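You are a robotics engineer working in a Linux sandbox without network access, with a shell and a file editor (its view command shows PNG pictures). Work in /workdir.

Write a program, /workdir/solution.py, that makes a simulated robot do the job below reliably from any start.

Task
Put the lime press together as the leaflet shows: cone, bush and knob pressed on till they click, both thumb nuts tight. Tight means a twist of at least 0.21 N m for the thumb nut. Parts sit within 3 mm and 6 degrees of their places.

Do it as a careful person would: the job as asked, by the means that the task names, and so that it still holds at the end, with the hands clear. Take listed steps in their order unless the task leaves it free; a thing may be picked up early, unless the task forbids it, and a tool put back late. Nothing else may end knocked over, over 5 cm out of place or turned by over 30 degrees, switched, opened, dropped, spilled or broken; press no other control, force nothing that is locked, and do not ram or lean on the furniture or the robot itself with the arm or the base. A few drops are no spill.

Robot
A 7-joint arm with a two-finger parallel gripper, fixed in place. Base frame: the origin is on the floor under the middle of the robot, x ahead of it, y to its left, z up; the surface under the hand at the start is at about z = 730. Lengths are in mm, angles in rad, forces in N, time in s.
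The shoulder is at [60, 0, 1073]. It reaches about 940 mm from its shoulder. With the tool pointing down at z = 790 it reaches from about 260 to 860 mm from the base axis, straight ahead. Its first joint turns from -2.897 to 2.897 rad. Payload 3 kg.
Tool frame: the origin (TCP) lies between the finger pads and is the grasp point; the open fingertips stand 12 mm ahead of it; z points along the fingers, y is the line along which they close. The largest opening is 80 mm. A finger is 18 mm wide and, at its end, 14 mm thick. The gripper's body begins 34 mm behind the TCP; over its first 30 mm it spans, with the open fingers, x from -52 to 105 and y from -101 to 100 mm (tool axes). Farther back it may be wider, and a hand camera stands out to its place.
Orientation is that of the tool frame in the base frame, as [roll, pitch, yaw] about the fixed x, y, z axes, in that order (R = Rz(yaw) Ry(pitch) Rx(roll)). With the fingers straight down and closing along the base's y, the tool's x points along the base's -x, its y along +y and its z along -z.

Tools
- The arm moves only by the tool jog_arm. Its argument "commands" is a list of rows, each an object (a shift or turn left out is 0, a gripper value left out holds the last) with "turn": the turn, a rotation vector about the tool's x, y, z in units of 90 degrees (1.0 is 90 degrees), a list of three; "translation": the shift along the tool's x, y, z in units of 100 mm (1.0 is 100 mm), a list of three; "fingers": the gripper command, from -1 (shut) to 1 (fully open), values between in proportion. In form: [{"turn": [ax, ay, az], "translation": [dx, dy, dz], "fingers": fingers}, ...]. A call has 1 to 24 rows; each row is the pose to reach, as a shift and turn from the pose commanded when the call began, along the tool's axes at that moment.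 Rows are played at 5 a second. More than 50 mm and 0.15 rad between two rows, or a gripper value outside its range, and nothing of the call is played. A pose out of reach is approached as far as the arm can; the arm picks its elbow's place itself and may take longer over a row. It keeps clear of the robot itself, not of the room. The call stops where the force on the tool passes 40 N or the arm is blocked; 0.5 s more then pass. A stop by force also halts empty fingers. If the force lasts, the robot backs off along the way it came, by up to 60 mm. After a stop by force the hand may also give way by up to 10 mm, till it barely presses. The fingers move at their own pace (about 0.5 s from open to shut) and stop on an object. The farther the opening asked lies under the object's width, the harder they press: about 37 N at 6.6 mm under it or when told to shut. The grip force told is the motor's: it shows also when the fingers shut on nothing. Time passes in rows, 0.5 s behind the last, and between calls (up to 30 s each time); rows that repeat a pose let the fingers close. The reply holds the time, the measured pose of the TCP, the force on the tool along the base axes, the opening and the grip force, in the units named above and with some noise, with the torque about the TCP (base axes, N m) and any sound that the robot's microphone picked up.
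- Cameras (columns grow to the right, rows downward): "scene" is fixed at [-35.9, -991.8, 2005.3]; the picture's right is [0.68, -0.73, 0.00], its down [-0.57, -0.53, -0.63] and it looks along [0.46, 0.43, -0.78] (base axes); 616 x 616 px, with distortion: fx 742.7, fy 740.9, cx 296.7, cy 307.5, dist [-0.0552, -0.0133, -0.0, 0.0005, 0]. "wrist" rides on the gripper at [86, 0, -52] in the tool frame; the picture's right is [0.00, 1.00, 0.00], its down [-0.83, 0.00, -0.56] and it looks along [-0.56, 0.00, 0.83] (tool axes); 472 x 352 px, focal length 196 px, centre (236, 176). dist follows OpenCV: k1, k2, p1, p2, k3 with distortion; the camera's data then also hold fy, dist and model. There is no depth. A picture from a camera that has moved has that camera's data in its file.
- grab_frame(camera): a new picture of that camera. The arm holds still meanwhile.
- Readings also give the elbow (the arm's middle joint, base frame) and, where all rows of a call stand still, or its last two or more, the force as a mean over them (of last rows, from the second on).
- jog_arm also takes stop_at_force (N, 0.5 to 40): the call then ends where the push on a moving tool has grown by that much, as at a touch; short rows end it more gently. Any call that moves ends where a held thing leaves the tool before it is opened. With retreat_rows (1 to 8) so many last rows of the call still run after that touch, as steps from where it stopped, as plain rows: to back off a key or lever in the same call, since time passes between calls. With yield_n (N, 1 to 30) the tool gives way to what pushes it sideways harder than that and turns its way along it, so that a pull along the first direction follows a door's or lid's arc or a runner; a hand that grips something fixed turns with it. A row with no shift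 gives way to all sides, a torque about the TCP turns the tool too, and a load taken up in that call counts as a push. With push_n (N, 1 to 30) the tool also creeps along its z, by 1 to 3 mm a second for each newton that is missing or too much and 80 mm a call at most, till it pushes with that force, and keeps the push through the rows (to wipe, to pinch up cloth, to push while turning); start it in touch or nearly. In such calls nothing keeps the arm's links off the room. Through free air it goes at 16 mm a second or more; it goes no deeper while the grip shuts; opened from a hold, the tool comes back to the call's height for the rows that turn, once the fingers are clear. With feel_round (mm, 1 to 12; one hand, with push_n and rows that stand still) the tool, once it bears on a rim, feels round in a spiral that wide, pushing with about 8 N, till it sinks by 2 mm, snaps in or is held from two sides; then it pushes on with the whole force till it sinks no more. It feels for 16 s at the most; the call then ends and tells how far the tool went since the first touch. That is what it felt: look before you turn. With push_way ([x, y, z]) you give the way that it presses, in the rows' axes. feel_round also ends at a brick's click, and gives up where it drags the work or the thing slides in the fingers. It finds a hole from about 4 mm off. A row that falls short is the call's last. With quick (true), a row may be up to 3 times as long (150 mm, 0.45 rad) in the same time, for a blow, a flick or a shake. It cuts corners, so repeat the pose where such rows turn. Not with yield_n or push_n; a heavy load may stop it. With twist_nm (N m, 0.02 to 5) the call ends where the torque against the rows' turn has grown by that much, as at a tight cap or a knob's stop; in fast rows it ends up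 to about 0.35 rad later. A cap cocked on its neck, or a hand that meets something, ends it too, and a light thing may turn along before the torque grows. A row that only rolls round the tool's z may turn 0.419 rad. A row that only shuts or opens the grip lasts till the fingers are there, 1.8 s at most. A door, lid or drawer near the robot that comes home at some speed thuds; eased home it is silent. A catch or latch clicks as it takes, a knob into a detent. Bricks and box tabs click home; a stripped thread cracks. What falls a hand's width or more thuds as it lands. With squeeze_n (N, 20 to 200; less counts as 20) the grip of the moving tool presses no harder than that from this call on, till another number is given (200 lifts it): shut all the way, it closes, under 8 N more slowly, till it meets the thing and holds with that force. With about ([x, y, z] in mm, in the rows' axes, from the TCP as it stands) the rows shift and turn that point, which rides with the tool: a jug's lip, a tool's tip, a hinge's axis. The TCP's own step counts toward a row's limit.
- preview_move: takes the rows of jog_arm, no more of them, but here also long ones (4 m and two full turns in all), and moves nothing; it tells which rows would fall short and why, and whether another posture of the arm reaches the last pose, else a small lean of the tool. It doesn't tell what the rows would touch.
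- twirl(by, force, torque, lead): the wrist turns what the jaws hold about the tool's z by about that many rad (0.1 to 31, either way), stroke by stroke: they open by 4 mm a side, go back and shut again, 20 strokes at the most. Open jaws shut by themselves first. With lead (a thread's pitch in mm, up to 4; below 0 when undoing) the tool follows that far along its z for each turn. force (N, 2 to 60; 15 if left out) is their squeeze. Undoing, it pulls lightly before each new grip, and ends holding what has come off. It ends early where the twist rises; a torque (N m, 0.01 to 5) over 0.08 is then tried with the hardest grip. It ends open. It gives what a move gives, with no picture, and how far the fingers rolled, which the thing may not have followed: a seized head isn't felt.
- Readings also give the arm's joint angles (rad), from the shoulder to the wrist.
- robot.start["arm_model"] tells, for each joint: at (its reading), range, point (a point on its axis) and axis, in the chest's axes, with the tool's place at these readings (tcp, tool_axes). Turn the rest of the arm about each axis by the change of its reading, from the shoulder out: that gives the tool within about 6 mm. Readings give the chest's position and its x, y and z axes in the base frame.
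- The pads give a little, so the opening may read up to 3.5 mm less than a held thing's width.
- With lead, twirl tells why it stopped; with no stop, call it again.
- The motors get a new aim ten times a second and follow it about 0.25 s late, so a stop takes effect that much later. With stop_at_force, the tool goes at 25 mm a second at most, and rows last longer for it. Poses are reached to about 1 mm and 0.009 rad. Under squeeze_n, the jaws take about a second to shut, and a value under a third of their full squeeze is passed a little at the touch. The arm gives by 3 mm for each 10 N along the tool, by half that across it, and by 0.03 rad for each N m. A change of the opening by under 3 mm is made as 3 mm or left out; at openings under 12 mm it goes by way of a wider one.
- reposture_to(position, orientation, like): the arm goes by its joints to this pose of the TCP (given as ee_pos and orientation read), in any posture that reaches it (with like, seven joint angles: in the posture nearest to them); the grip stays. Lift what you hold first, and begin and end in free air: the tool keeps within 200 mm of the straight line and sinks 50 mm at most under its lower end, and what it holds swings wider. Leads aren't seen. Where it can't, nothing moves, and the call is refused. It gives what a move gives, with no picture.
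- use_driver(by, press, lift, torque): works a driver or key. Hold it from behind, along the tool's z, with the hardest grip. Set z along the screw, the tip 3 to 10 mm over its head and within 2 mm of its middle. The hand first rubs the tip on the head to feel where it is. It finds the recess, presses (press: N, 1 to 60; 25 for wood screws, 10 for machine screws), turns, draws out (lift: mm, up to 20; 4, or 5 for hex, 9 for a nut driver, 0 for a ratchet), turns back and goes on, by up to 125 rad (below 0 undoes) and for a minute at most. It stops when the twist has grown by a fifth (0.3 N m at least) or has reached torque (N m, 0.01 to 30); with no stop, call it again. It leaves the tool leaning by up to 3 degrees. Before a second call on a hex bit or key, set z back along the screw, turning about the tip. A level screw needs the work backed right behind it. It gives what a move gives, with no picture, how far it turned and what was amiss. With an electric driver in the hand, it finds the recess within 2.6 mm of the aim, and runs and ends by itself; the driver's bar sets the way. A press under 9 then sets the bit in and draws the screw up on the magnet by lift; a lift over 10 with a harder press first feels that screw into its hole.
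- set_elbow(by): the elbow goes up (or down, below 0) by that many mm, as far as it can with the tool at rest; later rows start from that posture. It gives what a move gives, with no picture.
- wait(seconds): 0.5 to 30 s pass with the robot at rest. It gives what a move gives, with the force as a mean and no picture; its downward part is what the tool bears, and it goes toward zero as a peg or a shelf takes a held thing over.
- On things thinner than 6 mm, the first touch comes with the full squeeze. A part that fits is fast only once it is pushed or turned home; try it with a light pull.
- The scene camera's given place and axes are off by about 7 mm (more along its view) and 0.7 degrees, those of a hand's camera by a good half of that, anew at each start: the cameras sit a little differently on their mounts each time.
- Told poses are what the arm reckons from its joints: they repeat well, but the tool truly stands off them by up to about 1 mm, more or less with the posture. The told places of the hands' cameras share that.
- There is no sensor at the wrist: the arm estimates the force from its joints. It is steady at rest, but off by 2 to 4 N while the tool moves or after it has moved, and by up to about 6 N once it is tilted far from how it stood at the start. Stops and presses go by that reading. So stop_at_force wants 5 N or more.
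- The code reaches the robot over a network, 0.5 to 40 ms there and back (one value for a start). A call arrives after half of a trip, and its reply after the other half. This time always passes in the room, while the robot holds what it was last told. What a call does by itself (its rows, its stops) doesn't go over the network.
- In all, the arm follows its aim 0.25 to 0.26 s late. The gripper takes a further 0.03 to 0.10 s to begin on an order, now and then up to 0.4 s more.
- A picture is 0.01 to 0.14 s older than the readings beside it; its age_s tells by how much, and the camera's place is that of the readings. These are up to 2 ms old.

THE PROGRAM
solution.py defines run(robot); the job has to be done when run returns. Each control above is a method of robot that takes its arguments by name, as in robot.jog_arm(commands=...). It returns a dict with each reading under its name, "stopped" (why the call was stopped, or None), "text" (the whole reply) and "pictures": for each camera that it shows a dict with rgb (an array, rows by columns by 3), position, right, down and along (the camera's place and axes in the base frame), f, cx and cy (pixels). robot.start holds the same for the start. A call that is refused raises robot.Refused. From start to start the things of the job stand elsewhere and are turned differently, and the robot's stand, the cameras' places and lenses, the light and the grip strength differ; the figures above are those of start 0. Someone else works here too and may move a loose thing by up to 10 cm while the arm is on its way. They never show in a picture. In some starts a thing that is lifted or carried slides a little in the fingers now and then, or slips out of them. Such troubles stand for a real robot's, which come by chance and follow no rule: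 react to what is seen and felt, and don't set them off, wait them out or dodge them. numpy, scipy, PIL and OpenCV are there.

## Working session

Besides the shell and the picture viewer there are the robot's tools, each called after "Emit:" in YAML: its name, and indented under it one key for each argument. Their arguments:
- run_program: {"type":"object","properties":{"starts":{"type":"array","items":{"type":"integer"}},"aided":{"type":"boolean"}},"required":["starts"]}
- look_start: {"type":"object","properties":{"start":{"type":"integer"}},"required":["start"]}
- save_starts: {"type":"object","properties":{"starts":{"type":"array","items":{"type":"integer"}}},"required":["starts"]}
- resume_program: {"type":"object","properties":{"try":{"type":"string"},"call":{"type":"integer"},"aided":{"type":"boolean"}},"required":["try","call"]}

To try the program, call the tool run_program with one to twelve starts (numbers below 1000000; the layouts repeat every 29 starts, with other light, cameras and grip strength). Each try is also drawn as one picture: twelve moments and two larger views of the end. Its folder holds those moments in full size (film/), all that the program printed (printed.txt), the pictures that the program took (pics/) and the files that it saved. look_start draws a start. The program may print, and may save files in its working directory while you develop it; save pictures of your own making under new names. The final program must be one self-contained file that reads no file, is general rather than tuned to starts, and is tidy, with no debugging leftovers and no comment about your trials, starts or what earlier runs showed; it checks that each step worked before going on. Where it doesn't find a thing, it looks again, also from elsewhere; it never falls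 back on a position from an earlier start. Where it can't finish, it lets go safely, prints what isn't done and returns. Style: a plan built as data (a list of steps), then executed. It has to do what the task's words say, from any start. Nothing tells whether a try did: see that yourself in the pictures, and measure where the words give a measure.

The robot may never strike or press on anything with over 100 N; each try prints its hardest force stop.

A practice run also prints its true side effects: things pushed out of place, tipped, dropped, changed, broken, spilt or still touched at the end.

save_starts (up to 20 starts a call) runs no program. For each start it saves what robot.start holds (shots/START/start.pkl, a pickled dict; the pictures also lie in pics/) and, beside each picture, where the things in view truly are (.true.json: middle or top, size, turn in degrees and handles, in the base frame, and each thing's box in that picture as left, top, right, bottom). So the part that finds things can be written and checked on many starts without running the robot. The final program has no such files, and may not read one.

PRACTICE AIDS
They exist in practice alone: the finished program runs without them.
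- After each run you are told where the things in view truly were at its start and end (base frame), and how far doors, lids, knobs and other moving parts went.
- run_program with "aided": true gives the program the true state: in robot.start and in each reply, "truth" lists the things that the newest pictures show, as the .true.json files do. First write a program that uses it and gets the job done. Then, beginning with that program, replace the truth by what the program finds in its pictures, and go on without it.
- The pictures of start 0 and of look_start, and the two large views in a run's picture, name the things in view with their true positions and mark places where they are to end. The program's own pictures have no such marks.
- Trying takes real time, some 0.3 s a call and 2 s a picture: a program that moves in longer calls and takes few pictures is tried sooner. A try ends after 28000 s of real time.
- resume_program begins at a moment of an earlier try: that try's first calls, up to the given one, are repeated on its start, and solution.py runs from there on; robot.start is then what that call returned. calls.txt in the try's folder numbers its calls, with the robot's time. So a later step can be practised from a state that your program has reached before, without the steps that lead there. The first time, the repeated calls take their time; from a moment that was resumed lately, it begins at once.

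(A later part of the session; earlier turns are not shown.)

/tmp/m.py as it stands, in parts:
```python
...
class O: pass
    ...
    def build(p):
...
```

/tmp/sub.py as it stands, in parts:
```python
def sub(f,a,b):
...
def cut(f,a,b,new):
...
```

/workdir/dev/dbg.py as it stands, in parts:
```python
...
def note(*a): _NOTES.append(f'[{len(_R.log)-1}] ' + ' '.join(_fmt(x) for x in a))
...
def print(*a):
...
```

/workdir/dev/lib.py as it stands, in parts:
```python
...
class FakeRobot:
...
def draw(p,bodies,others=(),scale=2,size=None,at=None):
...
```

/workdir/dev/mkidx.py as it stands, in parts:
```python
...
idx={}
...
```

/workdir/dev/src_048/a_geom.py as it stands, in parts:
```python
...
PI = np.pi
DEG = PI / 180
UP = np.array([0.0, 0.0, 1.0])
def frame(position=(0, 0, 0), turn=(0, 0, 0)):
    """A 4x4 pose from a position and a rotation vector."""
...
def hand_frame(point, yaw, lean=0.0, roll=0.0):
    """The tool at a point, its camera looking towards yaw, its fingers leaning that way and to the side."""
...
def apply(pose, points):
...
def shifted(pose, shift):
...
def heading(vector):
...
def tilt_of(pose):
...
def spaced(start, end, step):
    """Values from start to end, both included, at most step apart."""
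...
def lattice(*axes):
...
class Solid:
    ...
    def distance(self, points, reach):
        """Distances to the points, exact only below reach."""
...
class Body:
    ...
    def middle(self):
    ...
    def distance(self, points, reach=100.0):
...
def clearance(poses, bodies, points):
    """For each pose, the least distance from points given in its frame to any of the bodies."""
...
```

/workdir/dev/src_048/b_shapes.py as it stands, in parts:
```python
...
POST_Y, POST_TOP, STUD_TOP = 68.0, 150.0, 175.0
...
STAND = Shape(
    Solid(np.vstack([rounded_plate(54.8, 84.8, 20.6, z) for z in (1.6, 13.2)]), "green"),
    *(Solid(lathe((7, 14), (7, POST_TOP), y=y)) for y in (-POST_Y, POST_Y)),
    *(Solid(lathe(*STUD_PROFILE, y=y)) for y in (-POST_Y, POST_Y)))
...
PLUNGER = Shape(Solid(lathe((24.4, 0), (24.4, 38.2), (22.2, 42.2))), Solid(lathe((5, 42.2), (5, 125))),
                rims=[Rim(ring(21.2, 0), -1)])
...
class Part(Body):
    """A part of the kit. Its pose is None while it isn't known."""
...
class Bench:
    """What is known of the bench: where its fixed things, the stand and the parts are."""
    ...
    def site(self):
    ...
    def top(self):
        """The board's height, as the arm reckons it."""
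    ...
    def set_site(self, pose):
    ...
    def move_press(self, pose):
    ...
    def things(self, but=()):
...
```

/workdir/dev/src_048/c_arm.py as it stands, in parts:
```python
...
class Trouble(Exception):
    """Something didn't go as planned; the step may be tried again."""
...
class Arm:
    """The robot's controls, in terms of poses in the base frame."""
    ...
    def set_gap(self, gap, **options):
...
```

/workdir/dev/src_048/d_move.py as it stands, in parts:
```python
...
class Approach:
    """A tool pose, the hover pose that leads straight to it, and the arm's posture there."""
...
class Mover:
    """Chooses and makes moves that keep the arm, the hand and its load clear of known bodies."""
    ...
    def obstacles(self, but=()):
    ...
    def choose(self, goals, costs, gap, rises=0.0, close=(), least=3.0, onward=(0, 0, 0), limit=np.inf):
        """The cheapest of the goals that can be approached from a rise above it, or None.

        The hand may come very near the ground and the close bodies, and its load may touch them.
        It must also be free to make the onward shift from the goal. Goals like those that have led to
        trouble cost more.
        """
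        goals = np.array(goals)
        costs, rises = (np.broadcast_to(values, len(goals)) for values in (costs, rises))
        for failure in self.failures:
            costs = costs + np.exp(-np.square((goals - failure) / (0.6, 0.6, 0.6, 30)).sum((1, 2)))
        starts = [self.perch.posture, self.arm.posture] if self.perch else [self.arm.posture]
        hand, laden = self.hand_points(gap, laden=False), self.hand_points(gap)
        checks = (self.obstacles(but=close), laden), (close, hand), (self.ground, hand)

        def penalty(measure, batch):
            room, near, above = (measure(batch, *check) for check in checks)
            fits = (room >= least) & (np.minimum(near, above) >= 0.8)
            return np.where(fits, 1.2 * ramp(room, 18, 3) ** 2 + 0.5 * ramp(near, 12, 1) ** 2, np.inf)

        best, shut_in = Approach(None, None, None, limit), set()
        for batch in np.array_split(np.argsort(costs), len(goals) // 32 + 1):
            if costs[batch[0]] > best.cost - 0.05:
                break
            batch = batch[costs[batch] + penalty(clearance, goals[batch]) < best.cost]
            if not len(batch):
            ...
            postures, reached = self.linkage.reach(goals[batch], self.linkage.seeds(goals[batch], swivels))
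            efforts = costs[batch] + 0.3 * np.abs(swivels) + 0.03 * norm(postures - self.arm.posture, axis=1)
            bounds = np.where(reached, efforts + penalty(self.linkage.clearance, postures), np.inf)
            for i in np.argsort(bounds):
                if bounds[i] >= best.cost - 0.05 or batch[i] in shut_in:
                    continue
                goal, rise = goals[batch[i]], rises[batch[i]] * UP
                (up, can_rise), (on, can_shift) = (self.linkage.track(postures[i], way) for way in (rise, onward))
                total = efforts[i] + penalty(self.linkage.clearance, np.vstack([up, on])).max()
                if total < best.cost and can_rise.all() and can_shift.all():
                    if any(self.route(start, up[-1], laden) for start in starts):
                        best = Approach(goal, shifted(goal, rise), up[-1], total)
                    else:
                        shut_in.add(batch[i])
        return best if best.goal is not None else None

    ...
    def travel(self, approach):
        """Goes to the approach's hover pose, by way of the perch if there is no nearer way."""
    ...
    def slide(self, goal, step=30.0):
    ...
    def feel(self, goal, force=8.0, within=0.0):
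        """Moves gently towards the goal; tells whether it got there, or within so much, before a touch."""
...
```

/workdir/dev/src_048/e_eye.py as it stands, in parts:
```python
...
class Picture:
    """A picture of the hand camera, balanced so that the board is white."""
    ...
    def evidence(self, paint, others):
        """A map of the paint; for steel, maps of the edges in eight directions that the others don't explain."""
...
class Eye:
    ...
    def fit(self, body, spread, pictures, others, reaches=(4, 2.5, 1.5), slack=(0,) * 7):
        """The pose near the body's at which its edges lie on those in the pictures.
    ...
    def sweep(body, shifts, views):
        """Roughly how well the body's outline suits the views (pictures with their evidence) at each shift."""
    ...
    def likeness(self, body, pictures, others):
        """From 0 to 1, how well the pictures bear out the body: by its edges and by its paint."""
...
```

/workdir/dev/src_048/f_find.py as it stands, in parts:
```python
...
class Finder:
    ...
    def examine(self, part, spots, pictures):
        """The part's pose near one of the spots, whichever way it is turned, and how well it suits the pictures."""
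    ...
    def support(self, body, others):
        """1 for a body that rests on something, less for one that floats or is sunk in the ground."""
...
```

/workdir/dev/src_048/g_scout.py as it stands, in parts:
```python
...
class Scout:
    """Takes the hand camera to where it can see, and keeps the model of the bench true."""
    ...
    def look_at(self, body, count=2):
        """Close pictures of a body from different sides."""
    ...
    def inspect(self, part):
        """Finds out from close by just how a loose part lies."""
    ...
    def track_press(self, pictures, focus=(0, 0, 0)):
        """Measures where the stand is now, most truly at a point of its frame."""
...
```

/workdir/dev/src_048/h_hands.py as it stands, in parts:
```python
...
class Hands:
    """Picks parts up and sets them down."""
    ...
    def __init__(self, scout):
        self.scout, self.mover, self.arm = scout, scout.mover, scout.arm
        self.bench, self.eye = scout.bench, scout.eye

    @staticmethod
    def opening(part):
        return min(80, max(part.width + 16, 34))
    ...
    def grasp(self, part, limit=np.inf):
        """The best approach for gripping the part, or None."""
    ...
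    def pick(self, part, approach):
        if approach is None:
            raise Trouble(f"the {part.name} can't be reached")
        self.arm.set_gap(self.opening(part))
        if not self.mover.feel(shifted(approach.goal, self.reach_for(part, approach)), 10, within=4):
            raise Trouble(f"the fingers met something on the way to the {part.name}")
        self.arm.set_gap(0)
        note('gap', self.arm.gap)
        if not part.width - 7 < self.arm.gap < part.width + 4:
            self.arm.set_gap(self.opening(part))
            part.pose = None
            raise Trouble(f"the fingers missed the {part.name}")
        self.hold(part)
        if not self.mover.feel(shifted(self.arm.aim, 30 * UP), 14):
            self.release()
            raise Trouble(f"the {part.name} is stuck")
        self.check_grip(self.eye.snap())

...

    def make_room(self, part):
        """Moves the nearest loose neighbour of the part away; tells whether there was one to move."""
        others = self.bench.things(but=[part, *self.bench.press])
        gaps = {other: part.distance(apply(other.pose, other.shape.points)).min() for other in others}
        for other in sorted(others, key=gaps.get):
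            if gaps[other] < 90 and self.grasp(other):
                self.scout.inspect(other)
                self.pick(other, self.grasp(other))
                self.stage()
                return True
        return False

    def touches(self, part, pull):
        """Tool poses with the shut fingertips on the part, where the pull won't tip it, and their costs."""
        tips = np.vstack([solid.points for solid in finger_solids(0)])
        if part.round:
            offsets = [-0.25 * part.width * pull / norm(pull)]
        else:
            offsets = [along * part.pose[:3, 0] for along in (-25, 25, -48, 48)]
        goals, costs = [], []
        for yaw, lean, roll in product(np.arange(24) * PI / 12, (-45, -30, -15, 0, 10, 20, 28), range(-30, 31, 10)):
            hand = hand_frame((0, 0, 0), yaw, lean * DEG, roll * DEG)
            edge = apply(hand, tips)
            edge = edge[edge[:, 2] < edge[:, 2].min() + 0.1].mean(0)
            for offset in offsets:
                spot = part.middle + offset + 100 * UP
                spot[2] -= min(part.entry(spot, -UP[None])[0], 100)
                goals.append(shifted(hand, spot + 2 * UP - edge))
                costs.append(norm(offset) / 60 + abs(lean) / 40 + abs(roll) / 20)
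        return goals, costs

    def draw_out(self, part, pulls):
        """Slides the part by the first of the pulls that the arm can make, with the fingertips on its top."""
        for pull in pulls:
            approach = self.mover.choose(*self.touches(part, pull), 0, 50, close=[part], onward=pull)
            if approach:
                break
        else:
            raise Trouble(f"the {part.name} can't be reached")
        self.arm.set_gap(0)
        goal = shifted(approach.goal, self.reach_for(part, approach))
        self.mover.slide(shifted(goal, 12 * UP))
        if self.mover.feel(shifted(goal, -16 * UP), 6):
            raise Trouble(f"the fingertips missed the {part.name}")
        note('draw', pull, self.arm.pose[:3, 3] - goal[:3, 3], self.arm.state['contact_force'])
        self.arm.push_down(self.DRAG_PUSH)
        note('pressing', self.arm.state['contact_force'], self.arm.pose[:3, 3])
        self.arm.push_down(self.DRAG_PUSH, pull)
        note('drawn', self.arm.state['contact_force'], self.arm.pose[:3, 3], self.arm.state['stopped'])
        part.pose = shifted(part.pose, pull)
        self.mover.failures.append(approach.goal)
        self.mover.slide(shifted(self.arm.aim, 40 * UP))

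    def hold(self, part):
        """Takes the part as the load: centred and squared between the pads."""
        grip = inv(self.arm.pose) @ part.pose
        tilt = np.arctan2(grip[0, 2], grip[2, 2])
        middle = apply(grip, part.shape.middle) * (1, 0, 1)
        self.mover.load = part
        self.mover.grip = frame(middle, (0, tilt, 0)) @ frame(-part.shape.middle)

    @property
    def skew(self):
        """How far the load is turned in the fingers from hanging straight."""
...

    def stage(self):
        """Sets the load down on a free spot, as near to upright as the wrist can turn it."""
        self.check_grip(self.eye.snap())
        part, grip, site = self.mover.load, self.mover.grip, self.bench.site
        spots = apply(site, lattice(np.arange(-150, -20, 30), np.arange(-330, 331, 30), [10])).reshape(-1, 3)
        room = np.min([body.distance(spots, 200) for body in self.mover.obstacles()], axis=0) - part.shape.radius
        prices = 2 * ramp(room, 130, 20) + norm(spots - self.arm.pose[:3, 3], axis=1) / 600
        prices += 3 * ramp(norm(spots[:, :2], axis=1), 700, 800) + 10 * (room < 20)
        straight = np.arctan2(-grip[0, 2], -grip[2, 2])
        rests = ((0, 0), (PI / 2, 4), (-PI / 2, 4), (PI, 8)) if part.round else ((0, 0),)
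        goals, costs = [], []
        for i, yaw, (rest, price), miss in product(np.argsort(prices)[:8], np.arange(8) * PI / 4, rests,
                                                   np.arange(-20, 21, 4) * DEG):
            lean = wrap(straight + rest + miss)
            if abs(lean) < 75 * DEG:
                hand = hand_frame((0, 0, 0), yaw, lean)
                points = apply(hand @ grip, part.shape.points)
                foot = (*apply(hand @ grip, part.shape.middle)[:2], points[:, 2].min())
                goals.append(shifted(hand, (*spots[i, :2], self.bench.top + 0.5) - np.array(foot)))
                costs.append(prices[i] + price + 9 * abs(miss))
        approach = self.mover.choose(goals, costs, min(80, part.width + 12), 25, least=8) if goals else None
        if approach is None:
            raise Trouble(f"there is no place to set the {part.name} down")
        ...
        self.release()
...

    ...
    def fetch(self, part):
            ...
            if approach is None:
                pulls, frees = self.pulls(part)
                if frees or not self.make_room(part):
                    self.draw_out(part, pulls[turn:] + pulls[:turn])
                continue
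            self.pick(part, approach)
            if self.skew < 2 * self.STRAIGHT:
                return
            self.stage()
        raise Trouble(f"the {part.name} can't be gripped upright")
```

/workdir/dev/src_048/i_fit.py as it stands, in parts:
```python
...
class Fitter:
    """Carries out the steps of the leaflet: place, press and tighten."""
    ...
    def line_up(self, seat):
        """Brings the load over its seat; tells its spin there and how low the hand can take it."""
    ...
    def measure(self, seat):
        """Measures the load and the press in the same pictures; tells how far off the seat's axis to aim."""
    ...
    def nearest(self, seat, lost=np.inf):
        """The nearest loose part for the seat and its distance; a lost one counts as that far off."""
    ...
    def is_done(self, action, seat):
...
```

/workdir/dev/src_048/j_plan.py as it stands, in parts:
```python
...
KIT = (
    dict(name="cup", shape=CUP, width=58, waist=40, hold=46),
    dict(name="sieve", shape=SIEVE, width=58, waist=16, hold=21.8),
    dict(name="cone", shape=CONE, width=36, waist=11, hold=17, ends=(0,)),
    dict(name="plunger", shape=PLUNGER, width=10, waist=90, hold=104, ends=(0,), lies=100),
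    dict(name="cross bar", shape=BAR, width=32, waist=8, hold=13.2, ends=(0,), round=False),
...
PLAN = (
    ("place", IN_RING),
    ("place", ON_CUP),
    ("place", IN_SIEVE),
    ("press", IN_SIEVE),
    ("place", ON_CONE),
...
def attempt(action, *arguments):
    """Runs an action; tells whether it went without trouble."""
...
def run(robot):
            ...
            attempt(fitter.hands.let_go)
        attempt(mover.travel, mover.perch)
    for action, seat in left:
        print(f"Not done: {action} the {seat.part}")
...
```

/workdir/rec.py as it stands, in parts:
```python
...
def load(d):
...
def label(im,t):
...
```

```bash
cd /workdir; cat dev/mkidx.py; cat > dev/e13.py <<'E'
exec(open('/workdir/dev/sub.py').read())
# onward: close bodies go along
sub('d_move.py', '''        It must also be free to make the onward shift from the goal. Goals like those that have led to
        trouble cost more.''', '''        It must also be free to make the onward shift from the goal, taking the close bodies along.
        Goals like those that have led to trouble cost more.''')
sub('d_move.py', '''        checks = (self.obstacles(but=close), laden), (close, hand), (self.ground, hand)

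        def penalty(measure, batch):
            room, near, above = (measure(batch, *check) for check in checks)
''', '''        others = self.obstacles(but=close)

        def penalty(measure, batch, close=close):
            checks = (others, laden), (close, hand), (self.ground, hand)
            room, near, above = (measure(batch, *check) for check in checks)
''')
sub('d_move.py', '''                total = efforts[i] + penalty(self.linkage.clearance, np.vstack([up, on])).max()
''', '''                total = efforts[i] + max(*penalty(self.linkage.clearance, up), *penalty(self.linkage.clearance, on, ()))
''')
sub('h_hands.py', '''        self.bench, self.eye = scout.bench, scout.eye

''', '''        self.bench, self.eye = scout.bench, scout.eye
        self.stand_place = None

''')
cut('h_hands.py', '    def make_room(self, part):', '    def touches(', '''    def put_aside(self, part):
        """Sets a loose part down at the front of the board."""
        self.scout.inspect(part)
        self.pick(part, self.grasp(part))
        self.stage(back=-60 - part.shape.radius)

    def make_room(self, part):
        """Moves the nearest loose neighbour of the part away; tells whether there was one to move."""
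        others = self.bench.things(but=[part, *self.bench.press])
        gaps = {other: part.distance(apply(other.pose, other.shape.points)).min() for other in others}
        for other in sorted(others, key=gaps.get):
            if gaps[other] < 90 and self.grasp(other):
                self.put_aside(other)
                return True
        return False

    def in_way(self, shift, but):
        """The loose parts that the stand would run into."""
        way = np.array([shifted(self.bench.stand.pose, step) for step in spaced(0.1 * shift, shift, 10)])
        others = self.bench.things(but=[but, *self.bench.press])
        return [other for other in others if clearance(way, [other], STAND.points).min() < 3]

    def slide_stand(self, shift, past=None):
        """Slides the stand sideways, holding it by the top of the trailing post so that it can't tip."""
        for other in self.in_way(shift, past):
            self.put_aside(other)
        stand = self.bench.stand
        self.scout.track_press(self.scout.look_at(stand))
        post = apply(stand.pose, (0, -POST_Y * np.sign(shift @ stand.pose[:3, 1]), POST_TOP + 3))
        goals = [hand_frame(post, heading(side * stand.pose[:3, 1])) for side in (-1, 1)]
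        approach = self.mover.choose(goals, 0, 50, 70, close=self.bench.press, onward=shift)
        if approach is None:
            raise Trouble("the stand can't be reached")
        self.arm.set_gap(50)
        self.mover.travel(approach)
        if not self.mover.feel(approach.goal, within=3):
            raise Trouble("the fingers met something on the way to the stand")
        self.arm.set_gap(0)
        held, start = self.arm.gap > 7, self.arm.pose
        arrived = held and self.mover.feel(shifted(self.arm.aim, shift), 20)
        note('slid', shift, held, arrived, self.arm.gap, self.arm.state['contact_force'], self.arm.state['stopped'])
        self.bench.move_press(shifted(stand.pose, (self.arm.pose - start)[:3, 3] * (1, 1, 0)))
        self.arm.set_gap(50)
        self.mover.slide(shifted(self.arm.aim, 70 * UP))
        self.scout.track_press(self.scout.look_at(stand))
        if not arrived:
            raise Trouble("the stand doesn't slide")

    def uncover(self, part):
        """Slides the stand aside if the part lies behind it; tells whether it did."""
        stand = self.bench.stand
        behind, across, _ = apply(inv(stand.pose), part.middle)
        if behind < 60 or abs(across) > 150:
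            return False
        shifts = [(across + side * 210) * self.bench.site[:3, 1] for side in (-1, 1)]
        if self.stand_place is None:
            self.stand_place = stand.middle
        self.slide_stand(min(shifts, key=lambda shift: norm(shift) + 150 * len(self.in_way(shift, part))), past=part)
        return True

    def restore_stand(self):
        """Slides the stand back to where it stood, if it has been slid aside."""
        if self.stand_place is not None and norm(self.stand_place - self.bench.stand.middle) > 15:
            self.slide_stand((self.stand_place - self.bench.stand.middle) * (1, 1, 0))
        self.stand_place = None

''')
sub('h_hands.py', '''        """Slides the part by the first of the pulls that the arm can make, with the fingertips on its top."""''',
 '''        """Slides the part, with the fingertips on its top, by the first of the pulls that the arm can make, if any."""''')
sub('h_hands.py', '''        else:
            raise Trouble(f"the {part.name} can't be reached")
        self.arm.set_gap(0)
''', '''        else:
            return False
        self.arm.set_gap(0)
''')
sub('h_hands.py', '''        self.mover.slide(shifted(self.arm.aim, 40 * UP))

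    def hold(self''', '''        self.mover.slide(shifted(self.arm.aim, 40 * UP))
        return True

    def bring_in_reach(self, part, turn):
        """Does what it can for a part that can't be gripped where it lies, in another way at each turn."""
        pulls, frees = self.pulls(part)
        pulls = pulls[turn:] + pulls[:turn]
        if not (frees and self.draw_out(part, pulls) or self.uncover(part) or self.make_room(part)
                or not frees and self.draw_out(part, pulls)):
            raise Trouble(f"the {part.name} can't be reached")

    def hold(self''')
sub('h_hands.py', '    def stage(self):', '    def stage(self, back=-20):')
sub('h_hands.py', '''"""Sets the load down on a free spot, as near to upright as the wrist can turn it."""''', '''"""Sets the load down on a free spot, no farther back than given, as near to upright as it can."""''')
sub('h_hands.py', 'np.arange(-150, -20, 30)', 'np.arange(-150, back, 30)')
sub('h_hands.py', '''                pulls, frees = self.pulls(part)
                if frees or not self.make_room(part):
                    self.draw_out(part, pulls[turn:] + pulls[:turn])
                continue
            self.pick(part, approach)
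            if self.skew < 2 * self.STRAIGHT:
                return
            self.stage()
''', '''                self.bring_in_reach(part, turn)
                continue
            self.pick(part, approach)
            if self.stand_place is not None:
                self.stage(back=-60 - part.shape.radius)
                self.restore_stand()
            elif self.skew > 2 * self.STRAIGHT:
                self.stage()
            else:
                return
''')
sub('j_plan.py', '''        attempt(mover.travel, mover.perch)
''', '''        attempt(fitter.hands.restore_stand)
        attempt(mover.travel, mover.perch)
''')
E
python3 dev/e13.py; cat > dev/x8.py <<'E'
import base64 as _b64
def _run(robot):
    s = _pk.loads(_b64.b64decode(_STATE)); q = np.array(robot.start['joint angles'])
    if 'step' not in s: s = s[min(s, key=lambda k: norm(k - q))]
    robot.start['pictures'] = robot.grab_frame(camera='wrist')['pictures']
    bench = Bench([Part(pose=None, **entry) for entry in KIT]); mover = Mover(Arm(robot), bench)
    scout = Scout(mover); fitter = Fitter(Hands(scout)); seats = [x for _, x in PLAN]; arm = mover.arm
    bench.set_site(s['site']); bench.stand.pose = s['stand']; mover.perch = Approach(**s['perch']); scout.surveys = 1
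    scout.eye.mount, scout.eye.told_mount, scout.eye.bleed = s['eye']
    for p, (pose, k, fast) in zip(bench.parts, s['parts']): p.pose, p.seat, p.fast = pose, None if k is None else seats[k], fast
    rng = np.random.default_rng(); dropped = {}; line_up = fitter.line_up; res = []
    if LOST: fitter.nearest(PLAN[s['step']][1])[0].pose = None; dropped[PLAN[s['step']][1]] = 'lost', 0; attempt(fitter.recover, PLAN[s['step']][1])
    def drop(seat):
        part = mover.load
        if seat not in dropped and DROPS > len(dropped):
            x, y = rng.uniform(75, 125), rng.uniform(-70, 70)
            goals = [bench.site @ frame((x, y, z), a * UP) @ inv(mover.grip) for z in range(20, 200, 10) for a in np.arange(24) * PI / 12]
            ap = mover.choose(goals, [g[2, 3] / 30 + rng.uniform(0, 1) for g in goals], min(80, part.width + 20), 30)
            mover.travel(ap); mover.slide(ap.goal)
            arm.set_gap(min(80, part.width + 20)); mover.load = None; part.pose = None
            dropped[seat] = (round(x), round(y)), len(robot.log) - 1; note('===== DROP', part.name, dropped[seat])
            raise Trouble("let fall")
        return line_up(seat)
    fitter.line_up = drop
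    for action, seat in PLAN[s['step']:]:
        if action == 'place' and len(dropped) >= DROPS and seat not in dropped: break
        if action != 'place' and len(dropped) >= DROPS: break
        for k in range(4):
            if not fitter.is_done(action, seat) and not attempt(fitter.perform, action, seat): any(attempt(fitter.recover, seat) for _ in range(3))
        if seat in dropped and action == 'place': res.append(f'{seat.part} {dropped[seat][0]} @{dropped[seat][1]}: {"ok" if fitter.is_done(action, seat) else "FAIL"} {len(robot.log) - dropped[seat][1]}')
        if not fitter.is_done(action, seat): break
    attempt(fitter.hands.restore_stand)
    _print0(res)
_print0 = _print
def _print(*a): pass
E
cat > dev/b8.sh <<'E'
#!/bin/sh
# b8.sh idx DROPS | b8.sh RUN STEP  (part of that step is lost at the resume point)
cd /workdir; python3 - "$@" > /tmp/idx.py <<'P'
import base64,sys,pickle
if sys.argv[1]=='idx': b=open('dev/idx.pkl','rb').read(); print('LOST=False; DROPS =',sys.argv[2])
else:
    S=pickle.load(open(f'runs/{sys.argv[1]}/states.pkl','rb')); b=pickle.dumps([s for s in S.values() if s['step']==int(sys.argv[2])][0]); print('LOST=True; DROPS=1')
print('_STATE =',base64.b64encode(b))
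P
./build.sh /tmp/idx.py dev/x8.py
E
chmod +x dev/b8.sh; ./dev/b8.sh 049_start1025 4
```

```text
import pickle,glob,sys
idx={}
for d in sorted(glob.glob('runs/044_*')):
    L=pickle.load(open(d+'/rec.pkl','rb')); S=pickle.load(open(d+'/states.pkl','rb')); seen=set(); out=[]
    for i,s in S.items():
        while L[i][0]=='grab_frame': i-=1
        if s['load'] or s['step'] in seen: continue
        seen.add(s['step']); idx[tuple(L[i][2]['joint angles'])]=s; out.append(f"{s['step']}@{i}")
    print(d[5:],*out)
pickle.dump(idx,open('/workdir/dev/idx.pkl','wb'))
1918 solution.py
```

Emit:
resume_program:
  try: "048_start1025"
  call: 204
  aided: true

```text
start 1025: the program crashed; ended at 317 s after 4 calls; force stops 0; side effects: none; picture: runs/050_start1025/film.png
truly, at the start (base frame, mm): steel juice cup middle [754.0, 109.0, 772.0], turned -54.0 degrees; pip sieve middle [486.0, 139.0, 754.0], turned 25.0 degrees; plunger middle [667.0, 307.0, 804.0], turned -50.0 degrees; cross bar middle [675.0, -365.0, 748.0], turned -176.0 degrees; ribbed cone middle [552.0, 0.0, 760.0], turned -58.0 degrees; guide bush middle [617.0, -459.0, 752.0], turned -153.0 degrees; thumb nut middle [545.0, -112.0, 750.0], turned -63.0 degrees; thumb nut middle [646.0, -304.0, 750.0], turned 134.0 degrees; push knob middle [581.0, -218.0, 757.0], turned -27.0 degrees; press stand middle [682.0, -50.0, 829.0], turned -90.0 degrees; white board middle [662.0, -50.0, 742.0], turned -90.0 degrees
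truly, at the end (base frame, mm): steel juice cup middle [682.0, -49.0, 786.0], turned -115.0 degrees; pip sieve middle [682.0, -49.0, 820.0], turned -21.0 degrees; plunger middle [808.0, -78.0, 760.0], turned -177.0 degrees; cross bar middle [675.0, -365.0, 748.0], turned -176.0 degrees; ribbed cone middle [682.0, -49.0, 840.0], turned -120.0 degrees; guide bush middle [617.0, -459.0, 752.0], turned -153.0 degrees; thumb nut middle [545.0, -112.0, 750.0], turned -63.0 degrees; thumb nut middle [646.0, -304.0, 750.0], turned 134.0 degrees; push knob middle [581.0, -218.0, 757.0], turned -28.0 degrees
Traceback (most recent call last):
  File "solution.py", line 1870, in run
    try: _run(_R)
         ~~~~^^^^
  File "solution.py", line 1895, in _run
    if LOST: fitter.nearest(PLAN[s['step']][1])[0].pose = None; dropped[PLAN[s['step']][1]] = 'lost', 0; attempt(fitter.recover, PLAN[s['step']][1])
                                                                                                         ~~~~~~~^^^^^^^^^^^^^^^^^^^^^^^^^^^^^^^^^^^^
  File "solution.py", line 1797, in attempt
    action(*arguments)
    ~~~~~~^^^^^^^^^^^^
  File "solution.py", line 1743, in recover
    self.scout.take_stock()
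    ~~~~~~~~~~~~~~~~~~~~~^^
  File "solution.py", line 1201, in take_stock
    pictures, stand = self.survey(), self.bench.stand
                      ~~~~~~~~~~~^^
  File "solution.py", line 1132, in survey
    return self.look_from(*(self.bench.site @ hand_frame((back, y, 350), yaw * np.sign(y - 1), -12 * DEG)
           ~~~~~~~~~~~~~~^^^^^^^^^^^^^^^^^^^^^^^^^^^^^^^^^^^^^^^^^^^^^^^^^^^^^^^^^^^^^^^^^^^^^^^^^^^^^^^^
  File "solution.py", line 1080, in look_from
    approach = self.mover.choose([pose], 0, self.arm.gap, least=10)
  File "solution.py", line 520, in choose
    costs = costs + np.exp(-np.square((goals - failure) / (0.6, 0.6, 0.6, 30)).sum((1, 2)))
                                       ~~~~~~^~~~~~~~~
TypeError: unsupported operand type(s) for -: 'float' and 'NoneType'
```

```bash
cd /workdir; sed -i 's/scout.surveys = 1$/scout.surveys = 1; mover.target = arm.pose/' dev/x8.py; ./dev/b8.sh 049_start1025 4
```

```text
1918 solution.py
```

Emit:
resume_program:
  try: "048_start1025"
  call: 204
  aided: true

```text
start 1025: the program ran to its end; ended at 1278 s after 269 calls; force stops 0; side effects: none; picture: runs/051_start1025/film.png
truly, at the start (base frame, mm): steel juice cup middle [754.0, 109.0, 772.0], turned -54.0 degrees; pip sieve middle [486.0, 139.0, 754.0], turned 25.0 degrees; plunger middle [667.0, 307.0, 804.0], turned -50.0 degrees; cross bar middle [675.0, -365.0, 748.0], turned -176.0 degrees; ribbed cone middle [552.0, 0.0, 760.0], turned -58.0 degrees; guide bush middle [617.0, -459.0, 752.0], turned -153.0 degrees; thumb nut middle [545.0, -112.0, 750.0], turned -63.0 degrees; thumb nut middle [646.0, -304.0, 750.0], turned 134.0 degrees; push knob middle [581.0, -218.0, 757.0], turned -27.0 degrees; press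 stand middle [682.0, -50.0, 829.0], turned -90.0 degrees; white board middle [662.0, -50.0, 742.0], turned -90.0 degrees
truly, at the end (base frame, mm): steel juice cup middle [682.0, -49.0, 786.0], turned -115.0 degrees; pip sieve middle [682.0, -49.0, 820.0], turned -21.0 degrees; plunger middle [808.0, -78.0, 760.0], turned -177.0 degrees; cross bar middle [675.0, -365.0, 748.0], turned -176.0 degrees; ribbed cone middle [682.0, -49.0, 840.0], turned -120.0 degrees; guide bush middle [617.0, -459.0, 752.0], turned -153.0 degrees; thumb nut middle [545.0, -112.0, 750.0], turned -63.0 degrees; thumb nut middle [646.0, -304.0, 750.0], turned 134.0 degrees; push knob middle [581.0, -218.0, 757.0], turned -28.0 degrees; press stand middle [682.0, -50.0, 829.0], turned -90.0 degrees; white board middle [662.0, -50.0, 742.0], turned -90.0 degrees
['plunger lost @0: FAIL 270']
```

```bash
cd /workdir; cut -c1-170 runs/051_start1025/notes.txt | head -90
```

```text
[10] stock 0.59 0.63 [-0.65  0.62]
[10] find plunger 0.32 [802.8 -78.2 766.2] t97 (true [808.0, -78.0, 760.0] t103)
[16] inspect plunger 0.24 [810.8 -73.9 756.5] t107 (true [808.0, -78.0, 760.0] t103)
[16] find plunger 0.14 [816.6 268.6 758.9] t94 (true [808.0, -78.0, 760.0] t103)
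[27] find plunger 0.3 [823.8 144.2 764.6] t97 (true [808.0, -78.0, 760.0] t103)
[36] find plunger 0.27 [ 585.4 -538.6  760.3] t107 (true [808.0, -78.0, 760.0] t103)
[42] find plunger 0.25 [363.2 331.8 755.2] t93 (true [808.0, -78.0, 760.0] t103)
[50] find plunger 0.22 [ 557.4 -499.8  804.4] t0 (true [808.0, -78.0, 760.0] t103)
[60] find plunger 0.27 [831.5 166.  764. ] t106 (true [808.0, -78.0, 760.0] t103)
[67] find plunger 0.29 [507.8 334.5 764.5] t93 (true [808.0, -78.0, 760.0] t103)
[67] ## Trouble: the plunger can't be found
[76] stock 0.62 0.64 [-0.37  0.74]
[76] find plunger 0.28 [ 585.5 -538.3  760.6] t107 (true [808.0, -78.0, 760.0] t103)
[80] sits plunger [0.14 0.16] 0.7 [682.3 -48.6 889.5] t0 (true [808.0, -78.0, 760.0] t103)
[86] find plunger 0.28 [365.6 331.  752.5] t97 (true [808.0, -78.0, 760.0] t103)
[94] find plunger 0.38 [ 830.5 -254.3  761.5] t102 (true [808.0, -78.0, 760.0] t103)
[99] inspect plunger 0.14 [ 818.5 -276.3  762.5] t99 (true [808.0, -78.0, 760.0] t103)
[99] review thumb nut 0.34
[99] find plunger 0.3 [832.7  66.2 759.4] t103 (true [808.0, -78.0, 760.0] t103)
[105] inspect plunger 0.18 [822.2  50.6 768.3] t106 (true [808.0, -78.0, 760.0] t103)
[105] find plunger 0.33 [ 811.8 -268.5  805.8] t0 (true [808.0, -78.0, 760.0] t103)
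[113] inspect plunger 0.15 [ 817.7 -277.4  806.7] t46 (true [808.0, -78.0, 760.0] t103)
[113] find plunger 0.39 [805.5 120.5 805.8] t0 (true [808.0, -78.0, 760.0] t103)
[120] inspect plunger 0.26 [807.  129.6 802.2] t47 (true [808.0, -78.0, 760.0] t103)
[120] find plunger 0.27 [ 832.9 -357.4  804.8] t0 (true [808.0, -78.0, 760.0] t103)
[126] find plunger 0.31 [506.2 333.8 764.5] t92 (true [808.0, -78.0, 760.0] t103)
[126] ## Trouble: the plunger can't be found
[137] stock 0.64 0.64 [-0.12  0.21]
[137] find plunger 0.29 [832.9 173.2 759.5] t98 (true [808.0, -78.0, 760.0] t103)
[141] sits plunger [0.12 0.18] 1.1 [682.6 -49.  890.3] t0 (true [808.0, -78.0, 760.0] t103)
[148] find plunger 0.29 [335.6 317.4 750.3] t101 (true [808.0, -78.0, 760.0] t103)
[156] find plunger 0.3 [821.5 356.6 760. ] t102 (true [808.0, -78.0, 760.0] t103)
[164] find plunger 0.47 [832.5 355.4 760.7] t104 (true [808.0, -78.0, 760.0] t103)
[168] inspect plunger 0.1 [812.7 340.5 755.9] t45 (true [808.0, -78.0, 760.0] t103)
[168] find plunger 0.21 [631.7 413.9 760.2] t105 (true [808.0, -78.0, 760.0] t103)
[178] find plunger 0.31 [ 822.5 -139.5  766.3] t98 (true [808.0, -78.0, 760.0] t103)
[185] inspect plunger 0.12 [ 824.  -143.8  764. ] t45 (true [808.0, -78.0, 760.0] t103)
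[185] find plunger 0.38 [829.  288.6 764.1] t108 (true [808.0, -78.0, 760.0] t103)
[193] inspect plunger 0.16 [838.8 281.9 752. ] t100 (true [808.0, -78.0, 760.0] t103)
[193] find plunger 0.22 [694.9  45.1 766.1] t89 (true [808.0, -78.0, 760.0] t103)
[193] ## Trouble: the plunger can't be found
[203] stock 0.64 0.65 [-0.5   0.67]
[203] find plunger 0.24 [ 829.  -455.6  761.5] t97 (true [808.0, -78.0, 760.0] t103)
[207] sits plunger [0.04 0.08] 1.7 [684.3 -50.8 888. ] t1 (true [808.0, -78.0, 760.0] t103)
[213] find plunger 0.29 [334.7 319.8 750.8] t100 (true [808.0, -78.0, 760.0] t103)
[221] find plunger 0.37 [ 830.  -285.6  762.8] t95 (true [808.0, -78.0, 760.0] t103)
[226] inspect plunger 0.09 [ 841.6 -257.5  762.8] t48 (true [808.0, -78.0, 760.0] t103)
[226] find plunger 0.23 [ 572.8 -530.2  755.4] t94 (true [808.0, -78.0, 760.0] t103)
[234] find plunger 0.31 [336.  328.  749.4] t100 (true [808.0, -78.0, 760.0] t103)
[238] inspect plunger 0.06 [313.  349.1 795.6] t0 (true [808.0, -78.0, 760.0] t103)
[238] find plunger 0.18 [712.4 398.7 763.1] t103 (true [808.0, -78.0, 760.0] t103)
[248] find plunger 0.25 [831.7 109.3 760. ] t99 (true [808.0, -78.0, 760.0] t103)
[256] find plunger 0.34 [508.6 334.1 764.3] t94 (true [808.0, -78.0, 760.0] t103)
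[256] ## Trouble: the plunger can't be found
[265] stock 0.63 0.64 [-0.23  0.38]
[265] find plunger 0.25 [477.3 355.6 754.1] t108 (true [808.0, -78.0, 760.0] t103)
[269] sits plunger [0.06 0.09] 1.6 [683.1 -49.6 889.9] t2 (true [808.0, -78.0, 760.0] t103)
cpu 616 pics 98 calls 270
```

```bash
cd /workdir; cat > /tmp/t62.py <<'E'
exec(open('/workdir/dev/lib.py').read())
def ses(d,src,step):
    L=load(d); s=[s for s in pickle.load(open(f'/workdir/runs/{src}/states.pkl','rb')).values() if s['step']==step][0]
    st=dict(L[0][2]); st['pictures']=L[1][2]['pictures']; arm=Arm(FakeRobot(st)); bench=Bench([Part(pose=None,**e) for e in KIT]); mover=Mover(arm,bench); scout=Scout(mover); f=Fitter(Hands(scout)); seats=[x for _,x in PLAN]
    bench.set_site(s['site']); bench.stand.pose=s['stand']; mover.perch=Approach(**s['perch']); scout.eye.mount,scout.eye.told_mount,scout.eye.bleed=s['eye']
    for p,(pose,k,fast) in zip(bench.parts,s['parts']): p.pose,p.seat,p.fast=pose,None if k is None else seats[k],fast
    gaps={}; gap=80
    for i,(n,kw,e,tag) in enumerate(L): gap=e.get('finger_gap',gap); gaps[i]=gap
    def pic(i):
        p=Picture(L[i][2]['pictures']['wrist'],scout.eye,gaps[i]); p.truth=L[i][2].get('truth'); p.i=i; return p
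    return f,L,pic,[i for i,l in enumerate(L) if l[0]=='grab_frame']
if __name__=='__main__':
    f,L,pic,idx=ses('runs/051_start1025','049_start1025',4); print(idx[:14])
    P=[pic(i) for i in idx[1:12]]; print([t for t in P[3].truth if t['name']=='plunger'])
    ims=[label(draw(p,[],scale=3,size=320,at=np.array([808,-78,760.])),str(p.i)) if 0 else draw(p,[],scale=3,size=320,at=np.array([808,-78,760.])) for p in P[:8]]
    cv2.imwrite('/workdir/v/a.png',np.vstack([np.hstack(ims[:4]),np.hstack(ims[4:8])]))
E
python3 /tmp/t62.py
```

```text
[1, 6, 8, 10, 12, 16, 22, 24, 27, 32, 34, 36, 38, 40]
[{'name': 'plunger', 'centre': [808.0, -78.0, 760.0], 'size': [49.0, 49.0, 125.0], 'yaw': -177.0, 'tilt': 103, 'foot_top_z': [714.0, 807.0]}]
```

View /workdir/v/a.png

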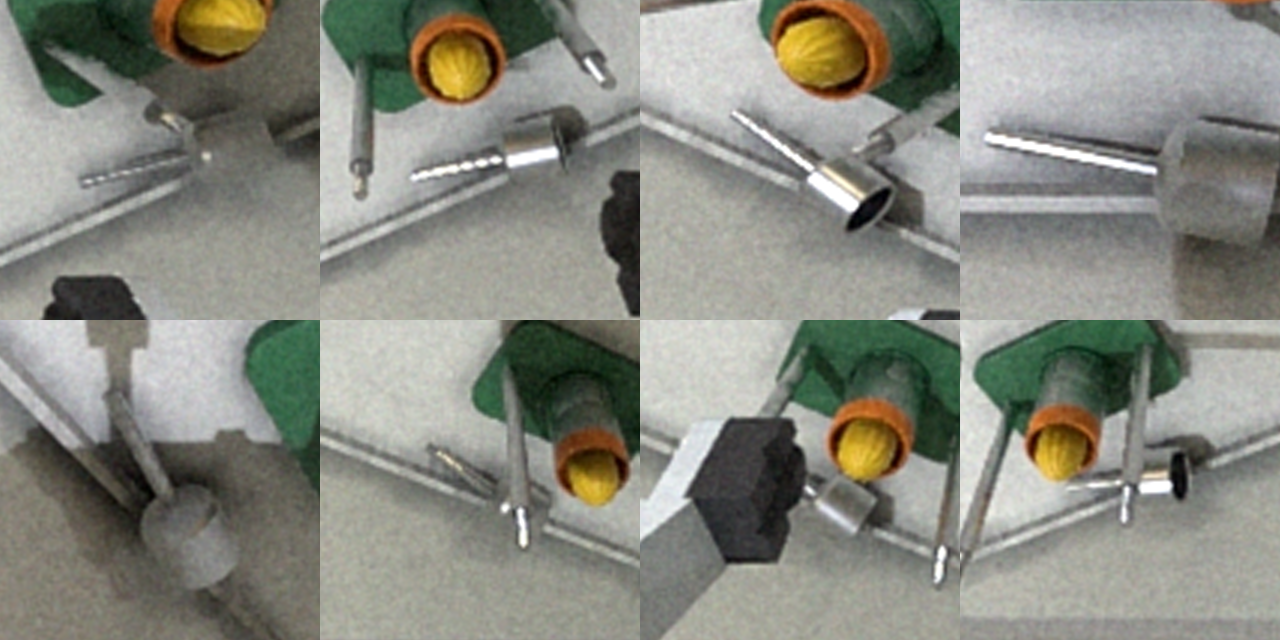

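```bash
cd /workdir; cat > /tmp/t63.py <<'E'
exec(open('/tmp/t62.py').read().split("if __name__")[0])
f,L,pic,idx=ses('runs/051_start1025','049_start1025',4); P=[pic(i) for i in idx[1:12]]
part=next(p for p in f.bench.parts if p.name=='plunger'); part.pose=None; eye=f.eye; others=f.bench.things(but=[part]); best=[]
for a in range(0,360,10):
    pose=frame((808,-78,760),a*DEG*UP)@frame(turn=(103*DEG,0,0))@frame(-PLUNGER.middle)
    p2=eye.fit(Body(PLUNGER,pose),(.5,.5,.5,.1,.1,0),P[:8],others,(4,3,2,1.5)); best.append((eye.likeness(Body(PLUNGER,p2),P[:8],others),a,p2))
l,a,pose=max(best,key=lambda b:b[0]); b=Body(PLUNGER,pose); print(l,a,b.middle,tilt_of(pose)/DEG,apply(inv(f.bench.site),apply(pose,[(0,0,0),(0,0,125)])))
print([round(eye.likeness(b,[p],others),2) for p in P[:8]],'pair',eye.likeness(b,P[3:5],others),'support',f.scout.finder.support(b,others))
for S in (P[3:5],P[:3],P[:5]):
    l,p2=f.scout.finder.examine(part,[b.middle],S); print(l,Body(PLUNGER,p2).middle,tilt_of(p2)/DEG,apply(inv(f.bench.site),apply(p2,[(0,0,0),(0,0,125)])).ravel())
ims=[draw(p,[b],others,scale=3,size=320) for p in P[:8]]
cv2.imwrite('/workdir/v/a.png',np.vstack([np.hstack(ims[:4]),np.hstack(ims[4:8])]))
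E
python3 /tmp/t63.py
```

```text
0.5175422654293875 0 [808.43 -76.71 760.87] 102.42349129191147 [[131.47  33.83  31.33]
 [121.49 -87.83   4.43]]
[0.42, 0.41, 0.41, 0.59, 0.68, 0.5, 0.47, 0.59] pair 0.6265462623704645 support 0.985962075670761
0.27291669907266686 [811.28 -79.31 765.72] 97.81564637530475 [129.07  32.32  31.23 129.61 -91.52  14.23]
0.3299984443298138 [803.26 -78.2  766.18] 97.41660203642117 [129.42  32.93  31.26 113.23 -89.96  15.13]
0.29931135158063055 [803.72 -76.16 760.42] 102.14947635580768 [122.83  34.61  30.58 120.7  -87.57   4.28]
```

View /workdir/v/a.png

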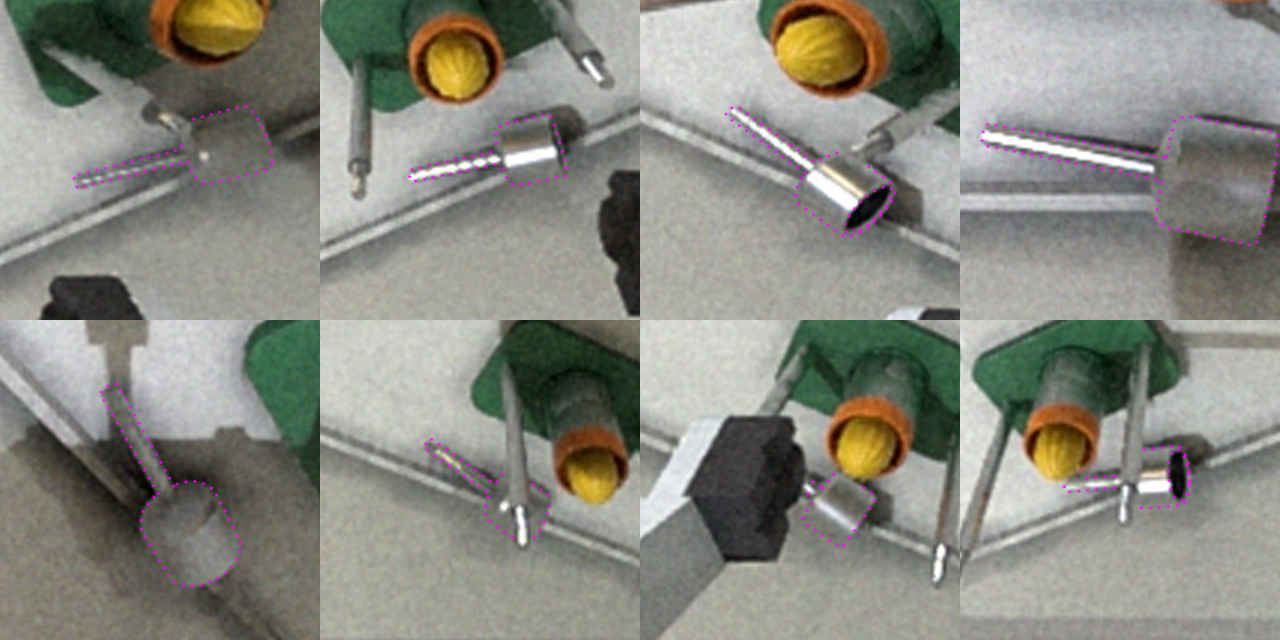

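```bash
cd /workdir; cat /tmp/t51.py; cat > /tmp/t64.py <<'E'
exec(open('/tmp/t62.py').read().split("if __name__")[0])
f,L,pic,idx=ses('runs/051_start1025','049_start1025',4); P=[pic(i) for i in idx[1:12]]
part=next(p for p in f.bench.parts if p.name=='plunger'); part.pose=None; eye=f.eye; others=f.bench.things(but=[part]); fi=f.scout.finder
for S in (P[3:5],P[:3],P[5:8],P[8:11]):
    views=[(p,p.evidence('steel',others)) for p in S]; across=np.arange(-24,25,3); R=[]
    for lies,count,zs in ((100,33,np.arange(-12,13,4)),(103,33,[0]),(103,66,[0]),(103,100,[0])):
        shifts=lattice(across,across,zs).reshape(-1,3); R=[]; t=time.time()
        for a in np.arange(count)*2*PI/count:
            pose=frame((802.8,-78.2,760.5),a*UP)@frame(turn=(lies*DEG,0,0))@frame(-PLUNGER.middle); sc=eye.sweep(Body(PLUNGER,pose),shifts,views); R.append((sc.max(),a/DEG,shifted(pose,shifts[sc.argmax()])))
        R.sort(key=lambda r:-r[0]); out=[]
        for sc,a,pose in R[:3]:
            ls=[]
            for spread,reaches in (((5,5,5,.3,.3,0),(6,4,3,2,1.5)),((3,3,3,.06,.06,0),(3,2,1.5,1.5))):
                p2=eye.fit(Body(PLUNGER,pose),spread,S,others,reaches); ls.append(round(eye.likeness(Body(PLUNGER,p2),S,others),2))
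            out.append(f'{sc:.2f} a{a:.0f} {Body(PLUNGER,pose).middle.round()} {ls}')
        print(lies,count,*out,round(time.time()-t,1))
E
python3 /tmp/t64.py
```

```text
exec(open('/tmp/t49.py').read().split("def maps")[0])
def job(ks):
    c=dict(cases[ks[0]]); c['shots']=sum((cases[k]['shots'] for k in ks),[]); c['gaps']=sum((cases[k]['gaps'] for k in ks),[])
    eye,bench,part,P=setup(c); f=Finder(eye,bench); t=c['t']; t0=time.time()
    l,pose=f.examine(part,[np.array(t['centre'])+(6,-5,3)],P) if c['kind']=='close' else f.search(part,P)
    e=999 if pose is None else norm(apply(pose,part.shape.middle)-t['centre'])
    return ks,c['d'][5:],c['kind'],part.name,round(l,2),round(e,1),None if pose is None else round(tilt_of(pose)/DEG),t['tilt'],round(time.time()-t0)
if __name__=='__main__':
  K=eval(sys.argv[1])
  with Pool(2) as pool:
    for r in pool.imap(job,K): print(*r,flush=True)
100 33 0.19 a349 [812. -66. 756.] [0.49, 0.4] 0.16 a0 [812. -78. 764.] [0.37, 0.36] 0.14 a11 [827. -75. 764.] [0.27, 0.3] 0.6
103 33 0.16 a349 [803. -78. 760.] [0.56, 0.45] 0.12 a0 [818. -75. 760.] [0.36, 0.25] 0.11 a11 [818. -75. 760.] [0.34, 0.32] 0.3
103 66 0.26 a355 [809. -75. 760.] [0.57, 0.57] 0.16 a349 [803. -78. 760.] [0.56, 0.45] 0.14 a5 [815. -75. 760.] [0.37, 0.34] 0.4
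103 100 0.24 a356 [809. -78. 760.] [0.55, 0.63] 0.23 a353 [809. -72. 760.] [0.57, 0.49] 0.16 a349 [803. -78. 760.] [0.56, 0.45] 0.4
100 33 0.19 a349 [806. -78. 752.] [0.43, 0.45] 0.15 a0 [803. -75. 756.] [0.43, 0.39] 0.13 a11 [821. -75. 772.] [0.39, 0.39] 0.9
103 33 0.19 a349 [803. -75. 760.] [0.47, 0.45] 0.13 a0 [794. -75. 760.] [0.36, 0.31] 0.11 a11 [824. -72. 760.] [0.4, 0.34] 0.4
103 66 0.20 a355 [803. -75. 760.] [0.47, 0.46] 0.19 a349 [803. -75. 760.] [0.47, 0.45] 0.16 a5 [800. -75. 760.] [0.43, 0.36] 0.6
103 100 0.19 a349 [803. -75. 760.] [0.47, 0.44] 0.18 a353 [800. -75. 760.] [0.43, 0.43] 0.16 a356 [800. -75. 760.] [0.41, 0.44] 0.7
100 33 0.19 a349 [794. -75. 756.] [0.44, 0.42] 0.16 a0 [800. -75. 760.] [0.51, 0.5] 0.15 a338 [791. -69. 756.] [0.49, 0.27] 0.8
103 33 0.17 a349 [803. -78. 760.] [0.58, 0.57] 0.16 a0 [797. -75. 760.] [0.51, 0.52] 0.13 a22 [827. -57. 760.] [0.32, 0.32] 0.4
103 66 0.19 a355 [809. -78. 760.] [0.58, 0.58] 0.18 a5 [800. -75. 760.] [0.51, 0.51] 0.17 a349 [803. -78. 760.] [0.58, 0.57] 0.5
103 100 0.17 a356 [809. -75. 760.] [0.56, 0.56] 0.17 a346 [797. -75. 760.] [0.51, 0.52] 0.16 a349 [803. -78. 760.] [0.58, 0.57] 0.7
100 33 0.15 a0 [809. -75. 748.] [0.59, 0.64] 0.14 a349 [803. -75. 756.] [0.63, 0.57] 0.13 a11 [800. -75. 748.] [0.44, 0.47] 0.8
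103 33 0.13 a0 [809. -75. 760.] [0.6, 0.6] 0.12 a349 [812. -78. 760.] [0.59, 0.55] 0.12 a338 [824. -81. 760.] [0.44, 0.45] 0.4
103 66 0.14 a355 [800. -75. 760.] [0.65, 0.59] 0.13 a0 [809. -75. 760.] [0.6, 0.6] 0.13 a5 [800. -75. 760.] [0.56, 0.55] 0.6
103 100 0.16 a356 [809. -75. 760.] [0.56, 0.6] 0.15 a353 [800. -75. 760.] [0.58, 0.59] 0.13 a0 [809. -75. 760.] [0.6, 0.6] 0.7
```

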